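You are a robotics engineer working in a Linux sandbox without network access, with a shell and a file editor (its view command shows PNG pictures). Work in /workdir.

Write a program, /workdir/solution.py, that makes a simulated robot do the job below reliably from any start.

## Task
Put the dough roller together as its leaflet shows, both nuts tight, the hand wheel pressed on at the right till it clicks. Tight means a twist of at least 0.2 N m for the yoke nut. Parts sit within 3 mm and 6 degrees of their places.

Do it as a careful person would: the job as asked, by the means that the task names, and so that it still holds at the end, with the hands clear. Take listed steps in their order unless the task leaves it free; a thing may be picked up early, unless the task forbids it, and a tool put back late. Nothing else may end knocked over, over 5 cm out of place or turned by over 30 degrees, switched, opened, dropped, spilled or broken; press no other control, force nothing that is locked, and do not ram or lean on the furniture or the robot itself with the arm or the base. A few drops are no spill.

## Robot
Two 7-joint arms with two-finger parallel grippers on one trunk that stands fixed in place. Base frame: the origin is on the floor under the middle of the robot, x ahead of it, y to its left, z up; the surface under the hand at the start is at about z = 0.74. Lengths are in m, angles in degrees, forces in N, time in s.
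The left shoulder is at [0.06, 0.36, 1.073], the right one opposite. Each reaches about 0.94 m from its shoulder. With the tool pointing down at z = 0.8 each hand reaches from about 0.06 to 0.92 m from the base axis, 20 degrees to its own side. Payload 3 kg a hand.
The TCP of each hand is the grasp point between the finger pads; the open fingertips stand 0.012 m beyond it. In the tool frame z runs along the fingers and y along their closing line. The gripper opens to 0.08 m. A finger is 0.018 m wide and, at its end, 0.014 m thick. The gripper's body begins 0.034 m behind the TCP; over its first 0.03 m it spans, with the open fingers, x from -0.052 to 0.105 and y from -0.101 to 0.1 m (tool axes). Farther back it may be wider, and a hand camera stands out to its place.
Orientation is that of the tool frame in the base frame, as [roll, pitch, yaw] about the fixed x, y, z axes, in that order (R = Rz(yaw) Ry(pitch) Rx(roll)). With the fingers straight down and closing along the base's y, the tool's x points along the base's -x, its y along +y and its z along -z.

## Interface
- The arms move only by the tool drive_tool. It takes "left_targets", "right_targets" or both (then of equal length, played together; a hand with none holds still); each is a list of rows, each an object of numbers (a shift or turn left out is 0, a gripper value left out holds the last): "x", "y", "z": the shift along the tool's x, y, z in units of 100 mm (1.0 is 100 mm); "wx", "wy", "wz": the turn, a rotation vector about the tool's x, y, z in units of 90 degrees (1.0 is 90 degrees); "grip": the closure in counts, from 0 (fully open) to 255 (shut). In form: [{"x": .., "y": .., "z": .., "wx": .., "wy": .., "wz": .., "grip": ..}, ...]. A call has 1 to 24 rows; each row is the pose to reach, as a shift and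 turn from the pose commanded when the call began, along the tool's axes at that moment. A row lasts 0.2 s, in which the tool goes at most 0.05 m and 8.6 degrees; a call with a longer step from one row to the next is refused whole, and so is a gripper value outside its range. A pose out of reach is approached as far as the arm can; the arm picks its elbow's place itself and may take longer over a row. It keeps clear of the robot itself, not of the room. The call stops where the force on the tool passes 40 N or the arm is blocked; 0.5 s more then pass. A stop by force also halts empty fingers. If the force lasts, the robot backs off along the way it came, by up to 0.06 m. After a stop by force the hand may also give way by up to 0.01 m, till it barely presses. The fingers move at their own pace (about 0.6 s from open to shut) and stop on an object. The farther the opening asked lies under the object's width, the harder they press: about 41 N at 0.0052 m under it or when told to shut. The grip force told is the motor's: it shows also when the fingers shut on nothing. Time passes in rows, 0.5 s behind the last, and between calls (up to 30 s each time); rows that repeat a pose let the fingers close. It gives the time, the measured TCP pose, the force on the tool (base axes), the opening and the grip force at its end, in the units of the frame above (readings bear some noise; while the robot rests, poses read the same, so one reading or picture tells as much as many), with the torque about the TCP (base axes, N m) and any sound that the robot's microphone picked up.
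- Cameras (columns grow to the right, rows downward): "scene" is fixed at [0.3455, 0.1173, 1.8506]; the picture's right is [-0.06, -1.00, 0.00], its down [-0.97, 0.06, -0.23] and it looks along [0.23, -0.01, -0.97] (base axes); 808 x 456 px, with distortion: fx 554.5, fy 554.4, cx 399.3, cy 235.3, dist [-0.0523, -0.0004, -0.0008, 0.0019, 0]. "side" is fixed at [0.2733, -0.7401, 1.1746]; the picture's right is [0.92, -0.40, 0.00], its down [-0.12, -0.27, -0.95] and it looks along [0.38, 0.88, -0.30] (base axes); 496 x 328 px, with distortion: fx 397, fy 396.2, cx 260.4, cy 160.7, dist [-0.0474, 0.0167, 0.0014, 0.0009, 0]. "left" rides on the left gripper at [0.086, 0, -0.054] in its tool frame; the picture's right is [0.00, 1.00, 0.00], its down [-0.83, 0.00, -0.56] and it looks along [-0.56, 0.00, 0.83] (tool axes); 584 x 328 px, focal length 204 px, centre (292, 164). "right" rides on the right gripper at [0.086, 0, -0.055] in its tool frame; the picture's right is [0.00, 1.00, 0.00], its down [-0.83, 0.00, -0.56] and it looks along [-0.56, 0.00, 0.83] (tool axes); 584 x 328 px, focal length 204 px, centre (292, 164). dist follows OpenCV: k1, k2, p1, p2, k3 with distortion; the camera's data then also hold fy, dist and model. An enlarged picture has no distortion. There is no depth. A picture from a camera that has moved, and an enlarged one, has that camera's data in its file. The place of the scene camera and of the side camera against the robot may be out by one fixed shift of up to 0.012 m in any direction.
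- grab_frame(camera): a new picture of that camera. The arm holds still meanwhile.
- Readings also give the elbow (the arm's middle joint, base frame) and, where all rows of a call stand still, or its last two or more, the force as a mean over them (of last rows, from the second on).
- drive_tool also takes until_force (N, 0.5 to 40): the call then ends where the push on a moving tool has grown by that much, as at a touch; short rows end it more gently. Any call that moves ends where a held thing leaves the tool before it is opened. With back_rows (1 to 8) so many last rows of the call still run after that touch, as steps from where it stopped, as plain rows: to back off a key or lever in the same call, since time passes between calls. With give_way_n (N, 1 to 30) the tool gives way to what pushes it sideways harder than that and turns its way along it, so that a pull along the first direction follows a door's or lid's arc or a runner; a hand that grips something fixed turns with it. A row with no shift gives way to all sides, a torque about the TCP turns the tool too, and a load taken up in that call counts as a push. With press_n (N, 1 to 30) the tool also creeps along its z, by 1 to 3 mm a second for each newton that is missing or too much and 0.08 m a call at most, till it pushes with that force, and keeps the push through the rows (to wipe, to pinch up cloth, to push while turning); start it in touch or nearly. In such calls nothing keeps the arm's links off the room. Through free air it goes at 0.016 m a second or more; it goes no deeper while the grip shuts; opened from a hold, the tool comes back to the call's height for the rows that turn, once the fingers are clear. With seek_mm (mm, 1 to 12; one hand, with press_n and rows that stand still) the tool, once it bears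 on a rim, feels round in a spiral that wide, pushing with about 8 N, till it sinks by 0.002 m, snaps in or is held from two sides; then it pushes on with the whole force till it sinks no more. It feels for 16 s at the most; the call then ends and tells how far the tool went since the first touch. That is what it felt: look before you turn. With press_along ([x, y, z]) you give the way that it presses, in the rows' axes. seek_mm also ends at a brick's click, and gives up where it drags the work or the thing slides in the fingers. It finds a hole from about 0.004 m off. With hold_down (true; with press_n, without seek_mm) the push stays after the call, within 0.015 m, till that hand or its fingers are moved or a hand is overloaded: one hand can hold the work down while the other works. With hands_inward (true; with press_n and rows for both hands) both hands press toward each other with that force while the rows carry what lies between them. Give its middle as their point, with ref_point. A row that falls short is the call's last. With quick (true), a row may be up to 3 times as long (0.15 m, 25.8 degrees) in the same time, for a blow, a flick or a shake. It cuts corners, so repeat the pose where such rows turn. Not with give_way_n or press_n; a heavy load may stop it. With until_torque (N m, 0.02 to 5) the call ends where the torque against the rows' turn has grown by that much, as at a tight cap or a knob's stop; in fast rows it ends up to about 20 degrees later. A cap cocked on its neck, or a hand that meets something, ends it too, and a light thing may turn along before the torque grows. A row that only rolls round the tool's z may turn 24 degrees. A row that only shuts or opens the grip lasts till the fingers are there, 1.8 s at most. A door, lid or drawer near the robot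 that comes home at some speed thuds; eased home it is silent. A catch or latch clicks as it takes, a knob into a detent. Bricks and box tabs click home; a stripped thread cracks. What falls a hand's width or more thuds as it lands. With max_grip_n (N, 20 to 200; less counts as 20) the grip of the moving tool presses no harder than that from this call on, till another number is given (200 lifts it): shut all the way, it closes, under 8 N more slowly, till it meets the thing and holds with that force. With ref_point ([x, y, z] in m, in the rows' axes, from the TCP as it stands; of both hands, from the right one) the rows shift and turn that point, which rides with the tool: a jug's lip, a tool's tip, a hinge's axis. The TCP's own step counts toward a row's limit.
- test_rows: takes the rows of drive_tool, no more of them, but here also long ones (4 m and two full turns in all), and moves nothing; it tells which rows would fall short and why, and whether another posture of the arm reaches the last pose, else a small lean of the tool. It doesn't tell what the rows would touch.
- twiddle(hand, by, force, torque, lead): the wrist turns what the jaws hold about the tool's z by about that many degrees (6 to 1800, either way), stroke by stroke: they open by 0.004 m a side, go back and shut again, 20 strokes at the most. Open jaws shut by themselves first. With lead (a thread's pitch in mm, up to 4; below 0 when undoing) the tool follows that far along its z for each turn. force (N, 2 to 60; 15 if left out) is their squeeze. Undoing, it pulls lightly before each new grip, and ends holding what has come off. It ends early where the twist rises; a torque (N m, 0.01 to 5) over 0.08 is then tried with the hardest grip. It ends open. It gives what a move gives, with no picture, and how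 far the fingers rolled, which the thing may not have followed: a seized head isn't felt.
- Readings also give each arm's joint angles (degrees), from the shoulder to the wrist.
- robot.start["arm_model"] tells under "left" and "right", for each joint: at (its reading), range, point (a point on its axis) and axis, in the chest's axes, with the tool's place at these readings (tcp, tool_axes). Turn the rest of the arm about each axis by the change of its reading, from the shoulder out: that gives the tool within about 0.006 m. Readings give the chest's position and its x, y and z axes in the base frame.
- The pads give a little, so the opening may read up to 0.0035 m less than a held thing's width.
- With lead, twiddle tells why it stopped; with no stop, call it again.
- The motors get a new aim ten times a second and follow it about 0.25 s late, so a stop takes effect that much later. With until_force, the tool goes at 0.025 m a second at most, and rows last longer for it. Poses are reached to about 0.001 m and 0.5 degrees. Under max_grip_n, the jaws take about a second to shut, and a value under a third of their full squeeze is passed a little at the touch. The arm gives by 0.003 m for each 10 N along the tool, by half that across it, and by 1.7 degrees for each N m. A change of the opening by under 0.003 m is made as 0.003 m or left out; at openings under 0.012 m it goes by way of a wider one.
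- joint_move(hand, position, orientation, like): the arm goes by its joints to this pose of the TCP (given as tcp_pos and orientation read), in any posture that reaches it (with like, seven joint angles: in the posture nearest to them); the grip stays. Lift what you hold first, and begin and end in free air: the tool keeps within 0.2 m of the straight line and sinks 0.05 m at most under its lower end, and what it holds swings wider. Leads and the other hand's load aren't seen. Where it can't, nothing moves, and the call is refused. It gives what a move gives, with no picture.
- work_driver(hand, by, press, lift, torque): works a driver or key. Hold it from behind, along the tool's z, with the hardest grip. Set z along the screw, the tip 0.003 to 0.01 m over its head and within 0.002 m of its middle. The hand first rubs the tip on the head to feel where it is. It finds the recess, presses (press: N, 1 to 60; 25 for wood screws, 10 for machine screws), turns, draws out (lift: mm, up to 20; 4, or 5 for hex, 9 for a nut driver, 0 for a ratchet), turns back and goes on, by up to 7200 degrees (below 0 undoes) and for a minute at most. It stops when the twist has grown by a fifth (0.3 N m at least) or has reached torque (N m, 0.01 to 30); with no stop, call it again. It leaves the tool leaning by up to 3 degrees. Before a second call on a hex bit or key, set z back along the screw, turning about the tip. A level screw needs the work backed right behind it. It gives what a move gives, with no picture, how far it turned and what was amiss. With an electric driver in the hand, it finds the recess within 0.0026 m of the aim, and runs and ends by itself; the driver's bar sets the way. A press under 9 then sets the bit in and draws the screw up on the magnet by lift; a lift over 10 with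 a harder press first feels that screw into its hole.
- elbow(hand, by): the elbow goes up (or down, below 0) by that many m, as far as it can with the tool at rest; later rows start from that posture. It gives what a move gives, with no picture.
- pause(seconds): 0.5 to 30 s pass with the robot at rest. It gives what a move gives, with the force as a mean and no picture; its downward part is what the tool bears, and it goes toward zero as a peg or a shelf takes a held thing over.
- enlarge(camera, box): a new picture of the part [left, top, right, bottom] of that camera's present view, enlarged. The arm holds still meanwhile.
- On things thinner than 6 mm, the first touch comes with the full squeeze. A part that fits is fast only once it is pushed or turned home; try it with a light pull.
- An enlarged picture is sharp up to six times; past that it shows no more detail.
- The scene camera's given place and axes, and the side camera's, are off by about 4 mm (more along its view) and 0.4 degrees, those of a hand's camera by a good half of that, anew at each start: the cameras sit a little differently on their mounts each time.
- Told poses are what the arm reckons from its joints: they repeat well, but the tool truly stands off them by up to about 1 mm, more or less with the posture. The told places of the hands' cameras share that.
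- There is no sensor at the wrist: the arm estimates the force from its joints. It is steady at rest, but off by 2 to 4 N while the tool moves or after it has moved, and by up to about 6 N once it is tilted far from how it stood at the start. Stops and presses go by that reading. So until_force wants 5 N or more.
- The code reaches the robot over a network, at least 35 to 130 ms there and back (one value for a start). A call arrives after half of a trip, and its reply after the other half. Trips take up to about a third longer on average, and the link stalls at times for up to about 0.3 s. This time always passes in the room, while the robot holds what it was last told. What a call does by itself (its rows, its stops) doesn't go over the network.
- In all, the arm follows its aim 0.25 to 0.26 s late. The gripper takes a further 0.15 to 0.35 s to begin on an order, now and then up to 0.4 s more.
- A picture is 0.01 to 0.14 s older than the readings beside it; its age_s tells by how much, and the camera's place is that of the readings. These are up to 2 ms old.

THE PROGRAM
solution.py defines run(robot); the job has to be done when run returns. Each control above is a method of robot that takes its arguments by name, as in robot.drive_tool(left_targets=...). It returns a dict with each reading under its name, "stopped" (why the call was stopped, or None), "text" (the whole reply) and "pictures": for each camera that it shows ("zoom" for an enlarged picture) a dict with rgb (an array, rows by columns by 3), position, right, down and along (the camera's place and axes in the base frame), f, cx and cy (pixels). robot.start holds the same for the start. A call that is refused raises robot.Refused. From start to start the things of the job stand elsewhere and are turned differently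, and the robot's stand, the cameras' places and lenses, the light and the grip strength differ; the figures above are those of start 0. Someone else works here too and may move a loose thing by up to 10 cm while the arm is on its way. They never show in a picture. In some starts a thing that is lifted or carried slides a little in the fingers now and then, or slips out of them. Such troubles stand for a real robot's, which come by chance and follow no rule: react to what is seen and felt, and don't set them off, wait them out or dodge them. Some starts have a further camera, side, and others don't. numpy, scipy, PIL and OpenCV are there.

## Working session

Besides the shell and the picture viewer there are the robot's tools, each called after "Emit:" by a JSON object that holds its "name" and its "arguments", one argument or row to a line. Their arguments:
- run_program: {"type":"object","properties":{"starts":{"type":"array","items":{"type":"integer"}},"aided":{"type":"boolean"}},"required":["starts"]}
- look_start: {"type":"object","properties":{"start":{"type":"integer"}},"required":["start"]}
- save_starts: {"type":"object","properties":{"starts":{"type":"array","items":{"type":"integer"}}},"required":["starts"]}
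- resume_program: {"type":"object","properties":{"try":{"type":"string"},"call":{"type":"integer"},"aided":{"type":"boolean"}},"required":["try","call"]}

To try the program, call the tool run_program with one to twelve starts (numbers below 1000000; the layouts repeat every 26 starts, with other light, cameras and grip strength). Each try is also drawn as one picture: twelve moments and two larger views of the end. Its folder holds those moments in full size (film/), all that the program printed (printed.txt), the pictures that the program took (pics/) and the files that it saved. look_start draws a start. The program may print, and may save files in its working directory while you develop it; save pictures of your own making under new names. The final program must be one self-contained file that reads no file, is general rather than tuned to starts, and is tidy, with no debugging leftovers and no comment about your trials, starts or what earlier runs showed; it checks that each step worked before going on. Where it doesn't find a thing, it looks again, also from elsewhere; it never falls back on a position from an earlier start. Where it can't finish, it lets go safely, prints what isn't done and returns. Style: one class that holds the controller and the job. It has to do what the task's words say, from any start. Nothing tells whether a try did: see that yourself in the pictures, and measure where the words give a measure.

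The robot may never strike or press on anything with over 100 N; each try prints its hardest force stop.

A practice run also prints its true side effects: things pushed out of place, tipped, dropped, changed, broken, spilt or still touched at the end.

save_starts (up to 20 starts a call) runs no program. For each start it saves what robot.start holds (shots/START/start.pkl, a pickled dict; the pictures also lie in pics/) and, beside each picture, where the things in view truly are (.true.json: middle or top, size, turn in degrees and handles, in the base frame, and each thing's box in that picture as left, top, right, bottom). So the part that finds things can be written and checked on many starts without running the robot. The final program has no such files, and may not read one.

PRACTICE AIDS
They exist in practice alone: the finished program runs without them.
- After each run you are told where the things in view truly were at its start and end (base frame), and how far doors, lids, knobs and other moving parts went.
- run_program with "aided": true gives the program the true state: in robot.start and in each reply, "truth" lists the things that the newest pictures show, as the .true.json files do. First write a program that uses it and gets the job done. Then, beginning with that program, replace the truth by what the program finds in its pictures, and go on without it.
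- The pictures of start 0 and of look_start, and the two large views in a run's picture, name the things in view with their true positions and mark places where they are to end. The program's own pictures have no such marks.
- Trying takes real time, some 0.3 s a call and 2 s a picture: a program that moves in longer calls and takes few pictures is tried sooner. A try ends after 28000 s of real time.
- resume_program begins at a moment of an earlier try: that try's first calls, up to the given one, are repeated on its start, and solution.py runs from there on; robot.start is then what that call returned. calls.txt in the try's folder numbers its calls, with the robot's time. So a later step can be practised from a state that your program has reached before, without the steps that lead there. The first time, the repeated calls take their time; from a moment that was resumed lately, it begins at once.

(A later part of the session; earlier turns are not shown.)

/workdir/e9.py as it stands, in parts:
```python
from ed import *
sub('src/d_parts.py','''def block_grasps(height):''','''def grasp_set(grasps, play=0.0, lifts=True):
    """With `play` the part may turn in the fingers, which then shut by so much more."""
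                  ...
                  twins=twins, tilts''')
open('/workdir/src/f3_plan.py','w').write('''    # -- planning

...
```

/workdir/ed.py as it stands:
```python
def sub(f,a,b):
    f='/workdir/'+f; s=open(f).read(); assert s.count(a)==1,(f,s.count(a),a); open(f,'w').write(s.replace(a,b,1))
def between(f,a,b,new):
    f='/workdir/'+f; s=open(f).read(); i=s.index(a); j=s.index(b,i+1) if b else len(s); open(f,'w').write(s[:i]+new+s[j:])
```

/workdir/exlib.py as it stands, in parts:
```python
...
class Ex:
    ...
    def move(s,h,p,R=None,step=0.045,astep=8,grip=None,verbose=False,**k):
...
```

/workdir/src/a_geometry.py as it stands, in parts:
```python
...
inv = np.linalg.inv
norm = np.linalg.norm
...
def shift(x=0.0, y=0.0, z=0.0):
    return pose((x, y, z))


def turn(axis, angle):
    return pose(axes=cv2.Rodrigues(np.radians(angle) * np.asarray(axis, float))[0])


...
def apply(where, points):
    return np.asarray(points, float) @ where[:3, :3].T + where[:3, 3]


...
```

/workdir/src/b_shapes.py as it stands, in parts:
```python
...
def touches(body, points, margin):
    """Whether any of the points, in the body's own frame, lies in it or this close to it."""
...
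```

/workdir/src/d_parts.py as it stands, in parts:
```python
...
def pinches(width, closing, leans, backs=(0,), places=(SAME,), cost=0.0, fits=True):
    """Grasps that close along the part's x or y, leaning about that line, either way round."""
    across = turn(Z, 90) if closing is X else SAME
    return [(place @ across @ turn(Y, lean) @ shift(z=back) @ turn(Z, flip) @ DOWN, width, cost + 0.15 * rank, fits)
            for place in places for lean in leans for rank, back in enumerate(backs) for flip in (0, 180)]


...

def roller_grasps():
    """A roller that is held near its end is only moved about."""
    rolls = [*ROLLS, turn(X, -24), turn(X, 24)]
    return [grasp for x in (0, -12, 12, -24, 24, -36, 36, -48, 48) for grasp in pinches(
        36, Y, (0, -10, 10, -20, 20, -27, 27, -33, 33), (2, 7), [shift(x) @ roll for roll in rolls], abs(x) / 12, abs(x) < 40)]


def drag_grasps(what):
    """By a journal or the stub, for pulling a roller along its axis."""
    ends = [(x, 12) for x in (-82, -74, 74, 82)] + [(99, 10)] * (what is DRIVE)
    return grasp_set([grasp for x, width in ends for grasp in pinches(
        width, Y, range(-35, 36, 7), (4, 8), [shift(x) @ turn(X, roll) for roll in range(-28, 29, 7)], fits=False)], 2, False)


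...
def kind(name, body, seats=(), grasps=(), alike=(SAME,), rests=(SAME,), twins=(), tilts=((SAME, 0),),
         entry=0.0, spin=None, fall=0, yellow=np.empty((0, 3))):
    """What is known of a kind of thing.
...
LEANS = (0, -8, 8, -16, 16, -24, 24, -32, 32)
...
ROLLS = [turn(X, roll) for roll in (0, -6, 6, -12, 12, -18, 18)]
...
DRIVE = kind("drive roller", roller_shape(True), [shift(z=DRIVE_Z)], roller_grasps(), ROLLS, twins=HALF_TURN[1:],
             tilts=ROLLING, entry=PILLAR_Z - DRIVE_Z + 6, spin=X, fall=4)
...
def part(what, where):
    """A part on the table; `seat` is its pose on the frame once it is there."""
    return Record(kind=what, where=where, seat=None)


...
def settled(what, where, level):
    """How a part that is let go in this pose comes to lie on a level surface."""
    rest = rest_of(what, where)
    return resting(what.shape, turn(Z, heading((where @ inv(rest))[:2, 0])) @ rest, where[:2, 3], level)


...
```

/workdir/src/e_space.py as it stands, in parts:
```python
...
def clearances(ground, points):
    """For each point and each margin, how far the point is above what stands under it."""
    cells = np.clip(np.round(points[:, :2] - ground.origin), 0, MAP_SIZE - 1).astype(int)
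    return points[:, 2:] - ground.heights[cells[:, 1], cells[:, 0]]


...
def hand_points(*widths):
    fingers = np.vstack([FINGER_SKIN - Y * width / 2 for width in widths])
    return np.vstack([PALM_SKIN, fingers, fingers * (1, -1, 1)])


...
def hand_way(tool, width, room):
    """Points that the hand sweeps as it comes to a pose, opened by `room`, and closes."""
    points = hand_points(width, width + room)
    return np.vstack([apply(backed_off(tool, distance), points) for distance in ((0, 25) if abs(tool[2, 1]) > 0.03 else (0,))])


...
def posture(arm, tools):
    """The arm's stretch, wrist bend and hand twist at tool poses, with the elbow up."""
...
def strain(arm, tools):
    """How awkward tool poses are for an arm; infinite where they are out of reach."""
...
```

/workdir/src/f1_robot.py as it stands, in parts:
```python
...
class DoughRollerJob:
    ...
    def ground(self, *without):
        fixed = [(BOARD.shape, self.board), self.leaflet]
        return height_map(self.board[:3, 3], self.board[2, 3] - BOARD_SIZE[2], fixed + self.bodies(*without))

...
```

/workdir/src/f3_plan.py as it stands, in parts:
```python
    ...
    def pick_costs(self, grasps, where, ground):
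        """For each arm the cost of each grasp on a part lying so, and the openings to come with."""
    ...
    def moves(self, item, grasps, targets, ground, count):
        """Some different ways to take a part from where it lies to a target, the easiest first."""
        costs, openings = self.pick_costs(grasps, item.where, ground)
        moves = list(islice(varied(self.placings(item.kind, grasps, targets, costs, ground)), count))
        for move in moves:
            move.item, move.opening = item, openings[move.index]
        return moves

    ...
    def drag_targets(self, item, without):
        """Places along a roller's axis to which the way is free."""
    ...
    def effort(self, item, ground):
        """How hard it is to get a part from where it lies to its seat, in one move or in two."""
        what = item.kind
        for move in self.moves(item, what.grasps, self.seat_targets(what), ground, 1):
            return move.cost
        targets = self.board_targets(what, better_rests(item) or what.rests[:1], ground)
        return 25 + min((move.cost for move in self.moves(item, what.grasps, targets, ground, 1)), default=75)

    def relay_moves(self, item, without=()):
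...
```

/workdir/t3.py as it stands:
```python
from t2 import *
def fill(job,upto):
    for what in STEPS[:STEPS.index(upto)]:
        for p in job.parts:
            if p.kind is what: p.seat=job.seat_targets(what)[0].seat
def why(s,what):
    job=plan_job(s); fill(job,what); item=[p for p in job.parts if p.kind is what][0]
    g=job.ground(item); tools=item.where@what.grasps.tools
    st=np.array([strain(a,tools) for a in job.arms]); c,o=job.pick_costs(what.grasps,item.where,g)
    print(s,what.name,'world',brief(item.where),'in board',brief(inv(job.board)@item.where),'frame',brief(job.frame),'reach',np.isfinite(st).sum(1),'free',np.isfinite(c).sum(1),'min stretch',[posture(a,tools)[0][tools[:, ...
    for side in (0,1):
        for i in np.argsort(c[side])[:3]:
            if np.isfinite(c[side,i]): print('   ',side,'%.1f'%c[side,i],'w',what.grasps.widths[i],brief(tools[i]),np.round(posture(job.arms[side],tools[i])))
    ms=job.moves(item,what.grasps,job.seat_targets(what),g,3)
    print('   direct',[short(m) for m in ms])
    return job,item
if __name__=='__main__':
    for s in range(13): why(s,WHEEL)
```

```bash
cd /workdir && cat > t18.py <<'EOF'
from t3 import *
for s in (1,7,4):
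    job,item=why(s,DRIVE)
    what=DRIVE; g=job.ground(item)
    print('near',[(p.kind.name,apply(inv(item.where),p.where[:3,3]).round()) for p in job.parts if p is not item and p.seat is None and norm((p.where-item.where)[:2,3])<190],'leaflet',apply(inv(job.board),job.leaflet[1][:3,3]))
    D=drag_grasps(what); c,o=job.pick_costs(D,item.where,g); tools=item.where@D.tools
    print('drag reach',np.isfinite([strain(a,tools) for a in job.arms]).sum(1),'free',np.isfinite(c).sum(1),[posture(a,tools)[0].min() for a in job.arms])
    T=job.drag_targets(item,()); print('targets',[(inv(item.where)@t.poses[0])[0,3].round() for t in T])
    for t in T:
        ms=job.moves(item,D,[t],g,2)
        if ms:
            ly=settled(what,ms[0].goal,job.board[2,3]); p=part(what,ly); cc,_=job.pick_costs(what.grasps,ly,g)
            print('   ',(inv(item.where)@t.poses[0])[0,3].round(),ms[0].cost,'free after',np.isfinite(cc).sum(1),'effort',job.effort(p,g),[posture(a,ly@what.grasps.tools)[0].min() for a in job.arms])
EOF
export OMP_NUM_THREADS=1; python3 t18.py | cut -c1-400
```

```text
1 drive roller world (926.1 127.9 770.0 | 0.0 0.3 -134.7) in board (-274.5 122.6 18.0 | 0.0 0.3 0.1) frame (668.0 -4.0 752.0 | 0.0 0.0 -134.8) reach [6 0] free [0 0] min stretch [np.float64(708.0), np.float64(770.0)]
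   direct []
near [('pressure roller', array([ -0., -70.,   0.])), ('spacer', array([ -43., -138.,    0.]))] leaflet [ 75.99 211.02 -12.  ]
drag reach [137   0] free [16  0] [np.float64(683.8889217611708), np.float64(719.9279400084904)]
targets [np.float64(-15.0), np.float64(-30.0), np.float64(-45.0), np.float64(-60.0), np.float64(-75.0), np.float64(15.0), np.float64(30.0), np.float64(45.0), np.float64(60.0), np.float64(75.0)]
    -15.0 5.081011331526721 free after [0 0] effort 100 [np.float64(713.5344280206862), np.float64(784.6768802718065)]
    -30.0 8.78834726654928 free after [0 0] effort 100 [np.float64(719.5764008346683), np.float64(798.7352872595566)]
    15.0 3.962009113412855 free after [0 0] effort 100 [np.float64(702.2750845849936), np.float64(756.6639297100642)]
    30.0 4.592135684661063 free after [0 0] effort 100 [np.float64(696.8886110083622), np.float64(742.7130905599874)]
    45.0 6.506926552715427 free after [0 0] effort 100 [np.float64(691.59065179454), np.float64(728.8020227623525)]
7 drive roller world (890.1 91.4 769.8 | -0.0 -0.1 -134.9) in board (-271.7 118.9 17.8 | -0.0 -0.1 -0.1) frame (616.0 -103.0 752.0 | 0.0 0.0 38.5) reach [114   0] free [0 0] min stretch [np.float64(689.0), np.float64(723.0)]
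   direct []
near [('pressure roller', array([  0., -70.,   0.]))] leaflet [  0. 175. -12.]
drag reach [251 129] free [110  39] [np.float64(666.5666776387081), np.float64(675.146691884281)]
targets [np.float64(-15.0), np.float64(-30.0), np.float64(-45.0), np.float64(-60.0), np.float64(-75.0), np.float64(15.0), np.float64(30.0), np.float64(45.0), np.float64(60.0), np.float64(75.0)]
    -15.0 2.1247230239688317 free after [0 0] effort 100 [np.float64(694.3334955982763), np.float64(737.0341326462087)]
    -30.0 2.460852402089822 free after [0 0] effort 100 [np.float64(699.7582195235991), np.float64(750.9794944063627)]
    15.0 1.6439409074771816 free after [6 0] effort 33.69311481569274 [np.float64(684.1570668718764), np.float64(709.4397585731476)]
    30.0 1.509920674793943 free after [12  4] effort 32.088039070590504 [np.float64(679.4669598944242), np.float64(695.9842406081096)]
    45.0 1.48873068962423 free after [28  9] effort 30.874641165629452 [np.float64(674.8162089881556), np.float64(682.7517165064055)]
    60.0 1.4742197754523947 free after [46 18] effort 5.402262525702188 [np.float64(670.2597508137266), np.float64(669.763532873549)]
    75.0 1.4544444467279032 free after [53 26] effort 4.016282201657468 [np.float64(665.9779286504959), np.float64(656.2880297944552)]
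4 drive roller world (925.6 127.9 770.0 | -0.0 -0.2 -134.7) in board (-271.4 119.9 18.0 | -0.0 -0.2 0.2) frame (687.0 -14.0 752.0 | 0.0 0.0 -59.6) reach [6 0] free [0 0] min stretch [np.float64(707.0), np.float64(770.0)]
   direct []
near [('pressure roller', array([  0., -70.,   0.])), ('spacer', array([  88., -121.,   -0.]))] leaflet [  0. 175. -12.]
drag reach [142   0] free [5 0] [np.float64(683.1072983725783), np.float64(719.5452884852264)]
targets [np.float64(-15.0), np.float64(-30.0), np.float64(-45.0), np.float64(-60.0), np.float64(-75.0), np.float64(15.0), np.float64(30.0), np.float64(45.0), np.float64(60.0), np.float64(75.0)]
    15.0 7.3576590701864175 free after [0 0] effort 100 [np.float64(701.559687274312), np.float64(756.1797724446917)]
```

```bash
cd /workdir && cat > t18.py <<'EOF'
from t3 import *
s=1
job,item=why(s,DRIVE); what=DRIVE; g=job.ground(item); arm=job.arms[0]
print('drop',arm.drop,arm.crank,arm.upper+arm.fore)
for drag in (0,45,75):
  ly=item.where@shift(drag)
  for x in (48,74,82,99):
    rows=[]
    w=36 if x<60 else 12
    for lean in range(-60,61,5):
      for roll in range(-36,37,4):
        for back in (2,7,10):
          for G in pinches(w,Y,(lean,),(back,),[shift(x)@turn(X,roll)]):
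            T=ly@G[0]
            for a in job.arms:
              st=posture(a,T)
              if st[0]<712 and abs(st[2]-a.twists.mean())<160:
                P=hand_way(T,w,8); c=clearances(g,P)[:,0]
                if c.min()>1.1 and not touches(what.shape,apply(G[0],hand_points(w+4)),1.0): rows.append((round(float(st[0])),a.name[0],lean,roll,back,round(float(c.min()))))
    print(drag,x,sorted(rows)[:5])
EOF
export OMP_NUM_THREADS=1; python3 t18.py | cut -c1-400
```

```text
1 drive roller world (926.1 127.9 770.0 | 0.0 0.3 -134.7) in board (-274.5 122.6 18.0 | 0.0 0.3 0.1) frame (668.0 -4.0 752.0 | 0.0 0.0 -134.8) reach [6 0] free [0 0] min stretch [np.float64(708.0), np.float64(770.0)]
   direct []
drop 206.91722000000001 87.96206038668944 719.3892498622629
0 48 []
0 74 [(694, 'l', 15, 28, 10, 2), (694, 'l', 15, 28, 10, 2), (697, 'l', 25, 24, 10, 3), (697, 'l', 25, 24, 10, 3), (698, 'l', 20, 24, 10, 3)]
0 82 [(691, 'l', 15, 28, 10, 2), (691, 'l', 15, 28, 10, 2), (694, 'l', 10, 28, 10, 3), (694, 'l', 10, 28, 10, 3), (695, 'l', 20, 24, 10, 3)]
0 99 [(684, 'l', 15, 28, 10, 2), (687, 'l', 10, 28, 10, 3), (690, 'l', 15, 24, 10, 4), (691, 'l', 5, 28, 10, 4), (692, 'l', 15, 24, 7, 1)]
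45 48 [(700, 'l', 15, 20, 10, 1), (704, 'l', 10, 20, 10, 2), (706, 'l', 20, 16, 10, 3), (709, 'l', 5, 20, 10, 3), (709, 'l', 5, 20, 10, 3)]
45 74 [(679, 'l', 10, 28, 10, 3), (683, 'l', 5, 28, 10, 4), (686, 'l', 10, 24, 10, 4), (688, 'l', 0, 28, 10, 4), (688, 'l', 10, 24, 7, 2)]
45 82 [(680, 'l', 5, 28, 10, 4), (685, 'l', 0, 28, 10, 4), (686, 'l', 0, 28, 7, 2), (687, 'l', 5, 24, 10, 5), (689, 'l', 5, 24, 7, 2)]
45 99 [(684, 'l', -5, 28, 10, 4), (690, 'l', -10, 28, 10, 3), (691, 'l', -5, 24, 10, 5), (693, 'l', -5, 24, 7, 2), (694, 'l', 0, 20, 10, 7)]
75 48 [(692, 'l', 10, 20, 10, 2), (697, 'l', 5, 20, 10, 2), (702, 'l', 0, 20, 10, 3), (702, 'l', 10, 16, 10, 4), (703, 'l', 10, 16, 7, 1)]
75 74 [(688, 'l', -10, 28, 10, 3), (696, 'l', -10, 24, 10, 4), (698, 'l', -10, 24, 7, 2), (698, 'l', -5, 20, 10, 7), (700, 'l', -5, 20, 7, 4)]
75 82 [(693, 'l', -15, 28, 10, 2), (695, 'l', -5, 20, 10, 3), (701, 'l', -15, 24, 10, 4), (702, 'l', -10, 20, 10, 6), (703, 'l', -10, 20, 7, 3)]
75 99 []
```

```bash
cd /workdir && cat x4.py; ls runs; for r in 013 014 015 016; do echo == $r; tail -25 runs/${r}_*/log.txt | cut -c1-220; done
```

```text
def run(robot):
    job=resume(robot,2,'/workdir/runs/011_start2/state074.pkl'); arm=job.arms[0]
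    for box in ([0,0,808,456],[300,150,435,226],[300,150,376,226],[300,150,500,180],[0,0,135,76]):
        d=job.call('enlarge',camera='scene',box=box)['pictures']['zoom']; log(box,d['rgb'].shape,{k:v for k,v in d.items() if k!='rgb'})
    item=[p for p in job.parts if p.kind is DRIVE][0]
    g=min((t[0] for t in pinches(36,Y,(20,),(8,),[shift(50)@turn(X,20)])),key=lambda t:strain(arm,item.where@t))
    move=Record(arm=arm,grasp=g,width=36,opening=44,cost=0,lift=0,seat=None); move.goal=move.lying=job.board@shift(170,120,18)
    move.goal=move.lying=job.board@shift(-170,-30,18)@turn(Z,90)
    log([ (p.kind.name,(inv(job.board)@p.where)[:2,3]) for p in job.parts if p.seat is None])
    g=min((t[0] for t in pinches(36,Y,(0,),(8,),[shift(20)@turn(X,12)])),key=lambda t:strain(arm,item.where@t)); move.grasp=g
    if job.take(item,move):
        job.set_down(item,move)
        for k in range(3): job.call('pause',seconds=6); job.locate(arm,item)
002_start0
003_start0
004_start0
005_start0
006_start1
006_start12
006_start4
006_start7
007_start2
008_start2
009_start2
010_start2
011_start2
012_start2
013_start2
014_start2
015_start2
016_start2
017_start6
018_start0
018_start10
018_start11
018_start27
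018_start28
018_start3
018_start30
018_start34
018_start35
018_start38
018_start5
018_start7
== 013
      . 232 pause {'seconds': 0.5} (330.0 -419.4 1170.1 | -179.9 0.0 -179.7) F [1.4, 1.5, -1.4] T [-0.03, 0.19, 0.06] w 29.6
      ! 233 twiddle left None fingers rolled: 360.0 / strokes: 3
      . 233 twiddle {'hand': 'left', 'by': 360, 'lead': 1.0, 'torque': 0.3} (456.2 93.0 891.9 | 180.0 0.1 -25.2) F [0.4, -0.3, -0.2] T [0.18, 0.08, 0.26] w 41.6
    {'stopped': None, 'time': 540.7, 'fingers rolled': 360.0, 'strokes': 3}
      ! 234 twiddle left the twist at the wrist rose to the torque asked for fingers rolled: 327.0 / strokes: 5 / stopped: the twist at the wrist rose to the torque asked for
      . 234 twiddle {'hand': 'left', 'by': 360, 'lead': 1.0, 'torque': 0.45} (456.6 92.8 891.2 | -179.9 -0.1 2.1) F [0.4, -1.5, 0.2] T [0.16, 0.09, 0.13] w 40.9
    {'stopped': 'the twist at the wrist rose to the torque asked for', 'time': 587.8, 'fingers rolled': 327.0, 'strokes': 5}
      ! 235 twiddle left the twist at the wrist rose to the torque asked for fingers rolled: 64.0 / strokes: 4 / stopped: the twist at the wrist rose to the torque asked for
      . 235 twiddle {'hand': 'left', 'by': 360, 'lead': 1.0, 'torque': 0.6} (456.5 92.4 891.2 | -179.9 -0.3 108.6) F [0.1, -0.1, 1.0] T [0.02, 0.08, 0.21] w 41.6
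    {'stopped': 'the twist at the wrist rose to the torque asked for', 'time': 622.3, 'fingers rolled': 64.0, 'strokes': 4}
      ! 236 twiddle left None fingers rolled: 360.0 / strokes: 6
      . 236 twiddle {'hand': 'left', 'by': 360, 'lead': 1.0, 'torque': 0.9} (455.8 93.8 891.3 | -179.9 -0.7 108.7) F [0.5, -0.4, 2.1] T [0.15, 0.03, 0.09] w 42.0
    {'stopped': None, 'time': 663.8, 'fingers rolled': 360.0, 'strokes': 6}
      ! 237 twiddle left it turns too hard, or the strokes slip, at about 0.55 N m fingers rolled: 174.0 / strokes: 5 / stopped: it turns too hard, or the strokes slip, at about 0.55 N m
      . 237 twiddle {'hand': 'left', 'by': 360, 'lead': 1.0, 'torque': 1.5} (456.4 92.8 890.9 | -179.9 -0.4 80.2) F [0.2, 0.4, 1.3] T [0.18, -0.01, 0.14] w 41.6
    {'stopped': 'it turns too hard, or the strokes slip, at about 0.55 N m', 'time': 700.7, 'fingers rolled': 174.0, 'strokes': 5}
== 014
      . 332 pause {'seconds': 0.5} (662.5 90.1 840.3 | -164.0 9.0 -0.4) F [2.2, -0.1, -0.1] T [0.06, 0.15, 0.1] w 10.9
0 (661.1 90.3 840.1 | -164.0 9.0 -0.4) [ 2.1 -0.1  0.2] None ['stopped', 'text', 'time', 'pictures']
1 (660.0 90.0 840.1 | -164.0 9.0 -0.4) [ 2.6 -0.4  0.5] None ['stopped', 'text', 'time', 'pictures']
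2 (658.6 90.1 840.1 | -163.9 9.0 -0.4) [ 3.6 -0.8  1.1] None ['stopped', 'text', 'time', 'pictures']
3 (658.4 90.0 840.2 | -163.9 8.9 -0.5) [6.6 0.6 0.5] None ['stopped', 'text', 'time', 'pictures']
4 (658.1 90.1 840.5 | -163.9 8.8 -0.4) [10.4  0.5 -0.9] None ['stopped', 'text', 'time', 'pictures']
5 (657.5 90.2 840.9 | -163.8 8.7 -0.3) [13.1  1.4 -1.4] None ['stopped', 'text', 'time', 'pictures']
6 (656.8 90.2 841.5 | -163.8 8.4 -0.3) [15.5  2.  -1.4] None ['stopped', 'text', 'time', 'pictures']
      ! 340 drive_tool right None heard: snap
7 (656.4 89.8 842.6 | -163.7 8.5 -0.6) [19.9  4.  -0.2] None ['stopped', 'text', 'time', 'heard', 'pictures']
8 (656.3 89.8 842.7 | -163.7 8.4 -0.6) [22.3  4.1 -0.2] None ['stopped', 'text', 'time', 'pictures']
9 (656.1 89.7 843.0 | -163.7 8.2 -0.7) [25.9  5.9 -0.7] None ['stopped', 'text', 'time', 'pictures']
> sight #342 t818 right (101.8 0.0 66.7 | 30.0 0.0 0.0)
    fit001 hand wheel 0.53 (631.1 62.7 819.7 | 29.9 -0.5 -3.6) d [-0.42 -0.36 -0.42 -0.39 -0.02 -0.22] n1
    fit002 frame 0.59 (530.0 69.3 751.5 | 0.1 0.0 -3.0) d [-0.8   0.17  0.06  0.03  0.01  0.21] n1
< sight True cpu 0.2
wheel in frame (101.3 -1.2 68.3 | 29.8 -0.5 -0.7)
== 015
True
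      . 122 pause {'seconds': 2} (330.4 -420.1 1170.4 | -179.7 0.0 -179.9) F [0.3, 0.2, -1.2] T [-0.09, 0.11, -0.05] w 80.0
    fit010 drive roller 0.82 (663.2 346.4 801.5 | 0.2 -0.5 -89.8) d [ 4.72 -0.2  24.59 -0.05 19.41 -0.09] n11
droop [-0.3  -0.26 -0.2   0.   -0.59 -0.06]
      . 125 pause {'seconds': 2} (330.4 -420.1 1170.4 | -179.7 0.0 -179.9) F [0.4, 0.4, 0.0] T [-0.14, 0.18, -0.08] w 80.0
    fit011 drive roller 0.77 (663.8 346.5 795.6 | 0.2 -4.1 -89.8) d [ 2.36  0.01 19.93 -0.04 15.73 -0.07] n11
droop [-0.92 -0.05 -5.39  0.01 -4.27 -0.04]
      . 127 drive_tool {'until_force': 9} (664.6 272.7 770.4 | 179.9 -1.1 90.3) F [0.2, -0.3, 0.7] T [0.09, -0.01, 0.16] w 11.3
      feel left 1.6 [-0.52  0.5  -1.38]
> let_go #127 t175 left 70
      . 128 drive_tool {} (664.6 272.6 770.4 | 179.9 -1.0 90.2) F [0.9, 1.4, 1.6] T [0.1, 0.12, 0.19] w 17.2
< let_go None cpu 0.0
    fit012 drive roller 0.58 (663.8 346.9 771.4 | 0.0 0.2 -89.7) d [-1.1   0.15 -0.1  -0.    0.04  0.17] n3
< locate True cpu 0.1 left <drive roller (663.8 346.9 771.4 | 0.0 0.2 -89.7)>
> take #130 t178 <drive roller (663.8 346.9 771.4 | 0.0 0.2 -89.7)> rec
      . 131 drive_tool {} (664.2 274.7 839.5 | 179.9 -0.3 90.2) F [1.4, 0.4, 2.1] T [0.11, 0.09, 0.11] w 66.1
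 < travel True cpu 0.1 left (663.8 346.9 843.4 | 180.0 -0.2 90.3)
    fit013 drive roller 0.59 (663.8 346.0 771.3 | -0.0 0.1 -90.1) d [ 0.86 -0.02 -0.11 -0.   -0.09 -0.4 ] n3
 < locate True cpu 0.1 left <drive roller (663.8 346.0 771.3 | -0.0 0.1 -90.1)>
      . 135 drive_tool {} (663.5 347.0 842.2 | -179.8 0.1 90.2) F [-0.4, 1.1, 2.3] T [-0.05, -0.01, 0.19] w 48.3
      . 137 drive_tool {'until_force': 9} (663.5 346.1 772.2 | -179.7 0.1 90.2) F [0.5, -1.3, 2.2] T [0.16, 0.15, 0.27] w 48.3
      feel left 1.1 [ 0.29 -0.04  1.09]
      . 138 drive_tool {} (664.1 345.7 773.0 | 179.8 -0.2 90.2) F [4.5, -1.3, 1.1] T [0.32, 0.11, 0.22] w 35.5
< take True cpu 0.2
[('drive roller', array([-276.05,  118.79])), ('pressure roller', array([-275.,   50.])), ('bearing', array([-125.53,   70.96])), ('spacer', array([-333.,  -22.])), ('yoke', array([341.,   8.])), ('chute', array([-170., 
== 016
      . 85 drive_tool {} (649.1 325.0 848.4 | 168.1 -0.1 89.9) F [1.9, 0.4, 0.2] T [0.02, 0.29, 0.05] w 43.9
      . 87 drive_tool {'until_force': 9} (661.8 326.9 779.9 | 168.1 -0.1 89.9) F [1.2, 1.1, 1.1] T [-0.01, 0.16, -0.06] w 43.9
      feel left 0.5 [ 0.29 -0.35 -0.15]
      . 88 drive_tool {} (662.1 327.2 779.9 | 168.0 -0.1 89.9) F [1.2, 1.2, 1.7] T [0.12, 0.27, 0.16] w 35.3
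< take True cpu 0.2
> set_down #89 t120 <drive roller (663.7 346.5 772.0 | -0.0 0.1 -90.0)> <move left cost 0.0 lift 0.0 open 44 grasp (20.0 -1.7 7.8 | 168.0 0.0 -180.0) seat (515.0 240.0 770.0 | 0.0 0.0 0.0)>
 < travel True cpu 0.1 left (534.3 238.3 798.0 | 168.0 0.0 179.9)
      ! 92 drive_tool left stopped in row 11 (left hand): the force on the tool changed by as much as was asked; the commanded pose now lies on the row's line, as far along as the tool got stopped in row 11 (left hand): 
      . 92 drive_tool {'until_force': 7} (534.6 238.2 778.8 | 168.2 0.0 180.0) F [0.1, 0.4, -2.3] T [-0.08, 0.02, 0.01] w 35.3
      feel left 1.9 [-0.27  0.09 -1.83]
 > let_go #92 t127 left 70
      . 93 drive_tool {} (534.7 238.1 778.8 | 168.2 0.0 180.0) F [0.2, 0.2, 1.3] T [0.0, 0.13, -0.01] w 41.4
 < let_go None cpu 0.0
    fit002 drive roller 0.36 (515.9 240.2 770.0 | 0.0 -0.1 -0.2) d [ 0.85  0.24  0.   -0.   -0.08 -0.21] n3
 < locate True cpu 0.1 left <drive roller (515.9 240.2 770.0 | 0.0 -0.1 -0.2)>
< set_down True cpu 0.2
      . 96 pause {'seconds': 6} (330.3 -420.1 1170.2 | -179.7 0.0 -179.9) F [0.4, 1.0, -0.1] T [-0.15, 0.11, 0.06] w 80.0
    fit003 drive roller 0.60 (515.5 243.3 769.9 | -0.0 -0.1 -0.1) d [-0.34  3.08 -0.08  0.   -0.02  0.08] n3
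< locate True cpu 0.1 left <drive roller (515.5 243.3 769.9 | -0.0 -0.1 -0.1)>
      . 98 pause {'seconds': 6} (330.3 -420.1 1170.2 | -179.7 0.0 -179.9) F [0.4, 1.0, 0.0] T [-0.16, 0.12, 0.07] w 80.0
    fit004 drive roller 0.60 (515.5 243.3 769.9 | -0.0 -0.1 -0.1) d [ 0.02 -0.   -0.07 -0.   -0.03 -0.  ] n3
< locate True cpu 0.1 left <drive roller (515.5 243.3 769.9 | -0.0 -0.1 -0.1)>
      . 100 pause {'seconds': 6} (330.3 -420.1 1170.2 | -179.7 0.0 -179.9) F [0.5, 0.9, -0.1] T [-0.14, 0.11, 0.06] w 80.0
    fit005 drive roller 0.59 (515.5 243.3 769.8 | -0.0 -0.1 -0.1) d [-0.    0.01 -0.06 -0.   -0.02 -0.01] n3
< locate True cpu 0.1 left <drive roller (515.5 243.3 769.8 | -0.0 -0.1 -0.1)>
```

```bash
cd /workdir && python3 - <<'EOF'
from ed import *
between('src/d_parts.py','def roller_grasps():','def drag_grasps','''def roller_grasps():
    """A roller that is held near its end is only moved about."""
    rolls = [*ROLLS, turn(X, -21), turn(X, 21)]
    return [grasp for x in (0, -12, 12, -24, 24, -36, 36, -50, 50) for grasp in pinches(
        36, Y, LEANS, (2, 7) if abs(x) < 40 else (4, 7, 9.5), [shift(x) @ roll for roll in rolls], abs(x) / 12, abs(x) < 40)]


''')
sub('src/f3_plan.py','''        return 25 + min((move.cost for move in self.moves(item, what.grasps, targets, ground, 1)), default=75)
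''','''        remoteness = min(norm(item.where[:3, 3] - arm.shoulder) for arm in self.arms)
        return 25 + min((move.cost for move in self.moves(item, what.grasps, targets, ground, 1)), default=remoteness / 3)
''')
sub('src/f3_plan.py','''        """How hard it is to get a part from where it lies to its seat, in one move or in two."""''','''        """How hard it is to get a part to its seat in one move or in two, else how far off it lies."""''')
EOF
export OMP_NUM_THREADS=1; (python3 t2.py 0 1 2 3 4 5 6 > tmp/o1.txt 2>&1 &  python3 t2.py 7 8 9 10 11 12 > tmp/o2.txt 2>&1; wait); cat tmp/o1.txt tmp/o2.txt
```

```text
<string>:39: UserWarning: Gimbal lock detected. Setting third angle to zero since it is not possible to uniquely determine all angles.
<string>:27: UserWarning: Gimbal lock detected. Setting third angle to zero since it is not possible to uniquely determine all angles.
0 25s bea:l4 rough(bea l 32 m90) relay(bea r 10 m90) bea:l5 dri:l1 spa:r0 spa:l1 pre:l0 yok:l0 yok:r1 nut:r0 nut:l0 chu:l0 chu:l1 han:r1
1 78s bea:l4 bea:r4 drag(dri l 5 m0) relay(dri l 9 m0) dri:l0 spa:l0 spa:l3 pre:l2 yok:l1 yok:l1 nut:l0 nut:l0 chu:l0 chu:l1 han:r1
2 20s bea:l4 bea:l4 dri:l0 spa:l0 spa:l7 pre:l0 yok:l0 yok:l1 nut:l0 nut:l0 chu:r0 chu:l0 han:r0
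3 65s bea:l4 rough(bea r 6 m0) bea:r4 relay(dri r 7 m0) dri:r0 spa:r0 relay(spa l 1 m0) spa:l0 pre:r3 yok:l0 yok:r1 nut:l0 nut:r2 chu:r1 chu:l1 han:r1
4 125s bea:l4 bea:l8 relay(spa l 1 m0) drag(dri l 3 m0) relay(dri l 8 m0) dri:l0 spa:l0 rough(spa l 33 m90) relay(spa r 3 m90) spa:r0 pre:l2 yok:r0 relay(yok l 1 m4) yok:r0 nut:l0 nut:r1 chu:l0 chu:l0 han:r3
5 22s bea:l5 bea:l6 dri:l0 spa:l1 spa:r3 pre:l0 yok:l1 yok:l1 nut:l1 relay(nut r 1 m0) nut:l0 chu:l1 chu:l2 han:l0
6 25s bea:l8 relay(bea l 33 m90) relay(bea l 9 m90) bea:r4 dri:l0 spa:l0 spa:l5 pre:l0 yok:r1 yok:l2 nut:l1 nut:l5 chu:l1 chu:l1 han:l0
7 47s bea:r4 bea:l9 drag(dri l 1 m0) dri:l4 spa:l0 spa:r2 pre:l1 yok:l0 rough(yok r 5 m0) yok:l0 nut:l0 nut:l0 chu:l0 chu:l1 han:r1
8 25s bea:l4 bea:l4 dri:l1 spa:l1 spa:l4 pre:l0 yok:l3 relay(yok r 1 m0) yok:l0 nut:l1 nut:l2 chu:l1 chu:l1 han:r1
<string>:39: UserWarning: Gimbal lock detected. Setting third angle to zero since it is not possible to uniquely determine all angles.
<string>:27: UserWarning: Gimbal lock detected. Setting third angle to zero since it is not possible to uniquely determine all angles.
9 76s bea:l4 relay(bea l 32 m90) relay(bea l 7 m90) bea:r4 drag(dri l 7 m0) relay(dri l 10 m0) dri:l0 spa:l0 relay(spa l 2 m0) spa:l0 pre:l2 yok:r0 yok:l1 nut:l0 relay(nut l 0 m0) nut:l0 chu:l0 chu:l1 han:r1
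10 72s bea:l5 bea:l12 drag(dri l 5 m0) relay(dri l 8 m0) dri:l0 spa:l1 spa:l1 pre:l2 relay(yok r 1 m0) yok:l0 relay(yok l 1 m0) yok:l0 nut:l0 nut:l0 chu:l0 chu:r1 han:r1
11 23s bea:l6 relay(bea l 8 m90) bea:l4 dri:l0 spa:r0 spa:l0 pre:l0 yok:r0 yok:l0 nut:l0 nut:r0 chu:r0 chu:l1 han:r0
12 20s bea:l5 bea:l9 dri:l0 spa:l0 spa:l7 pre:l0 yok:l1 yok:l2 nut:l1 nut:l1 chu:l1 chu:l2 han:l0
```

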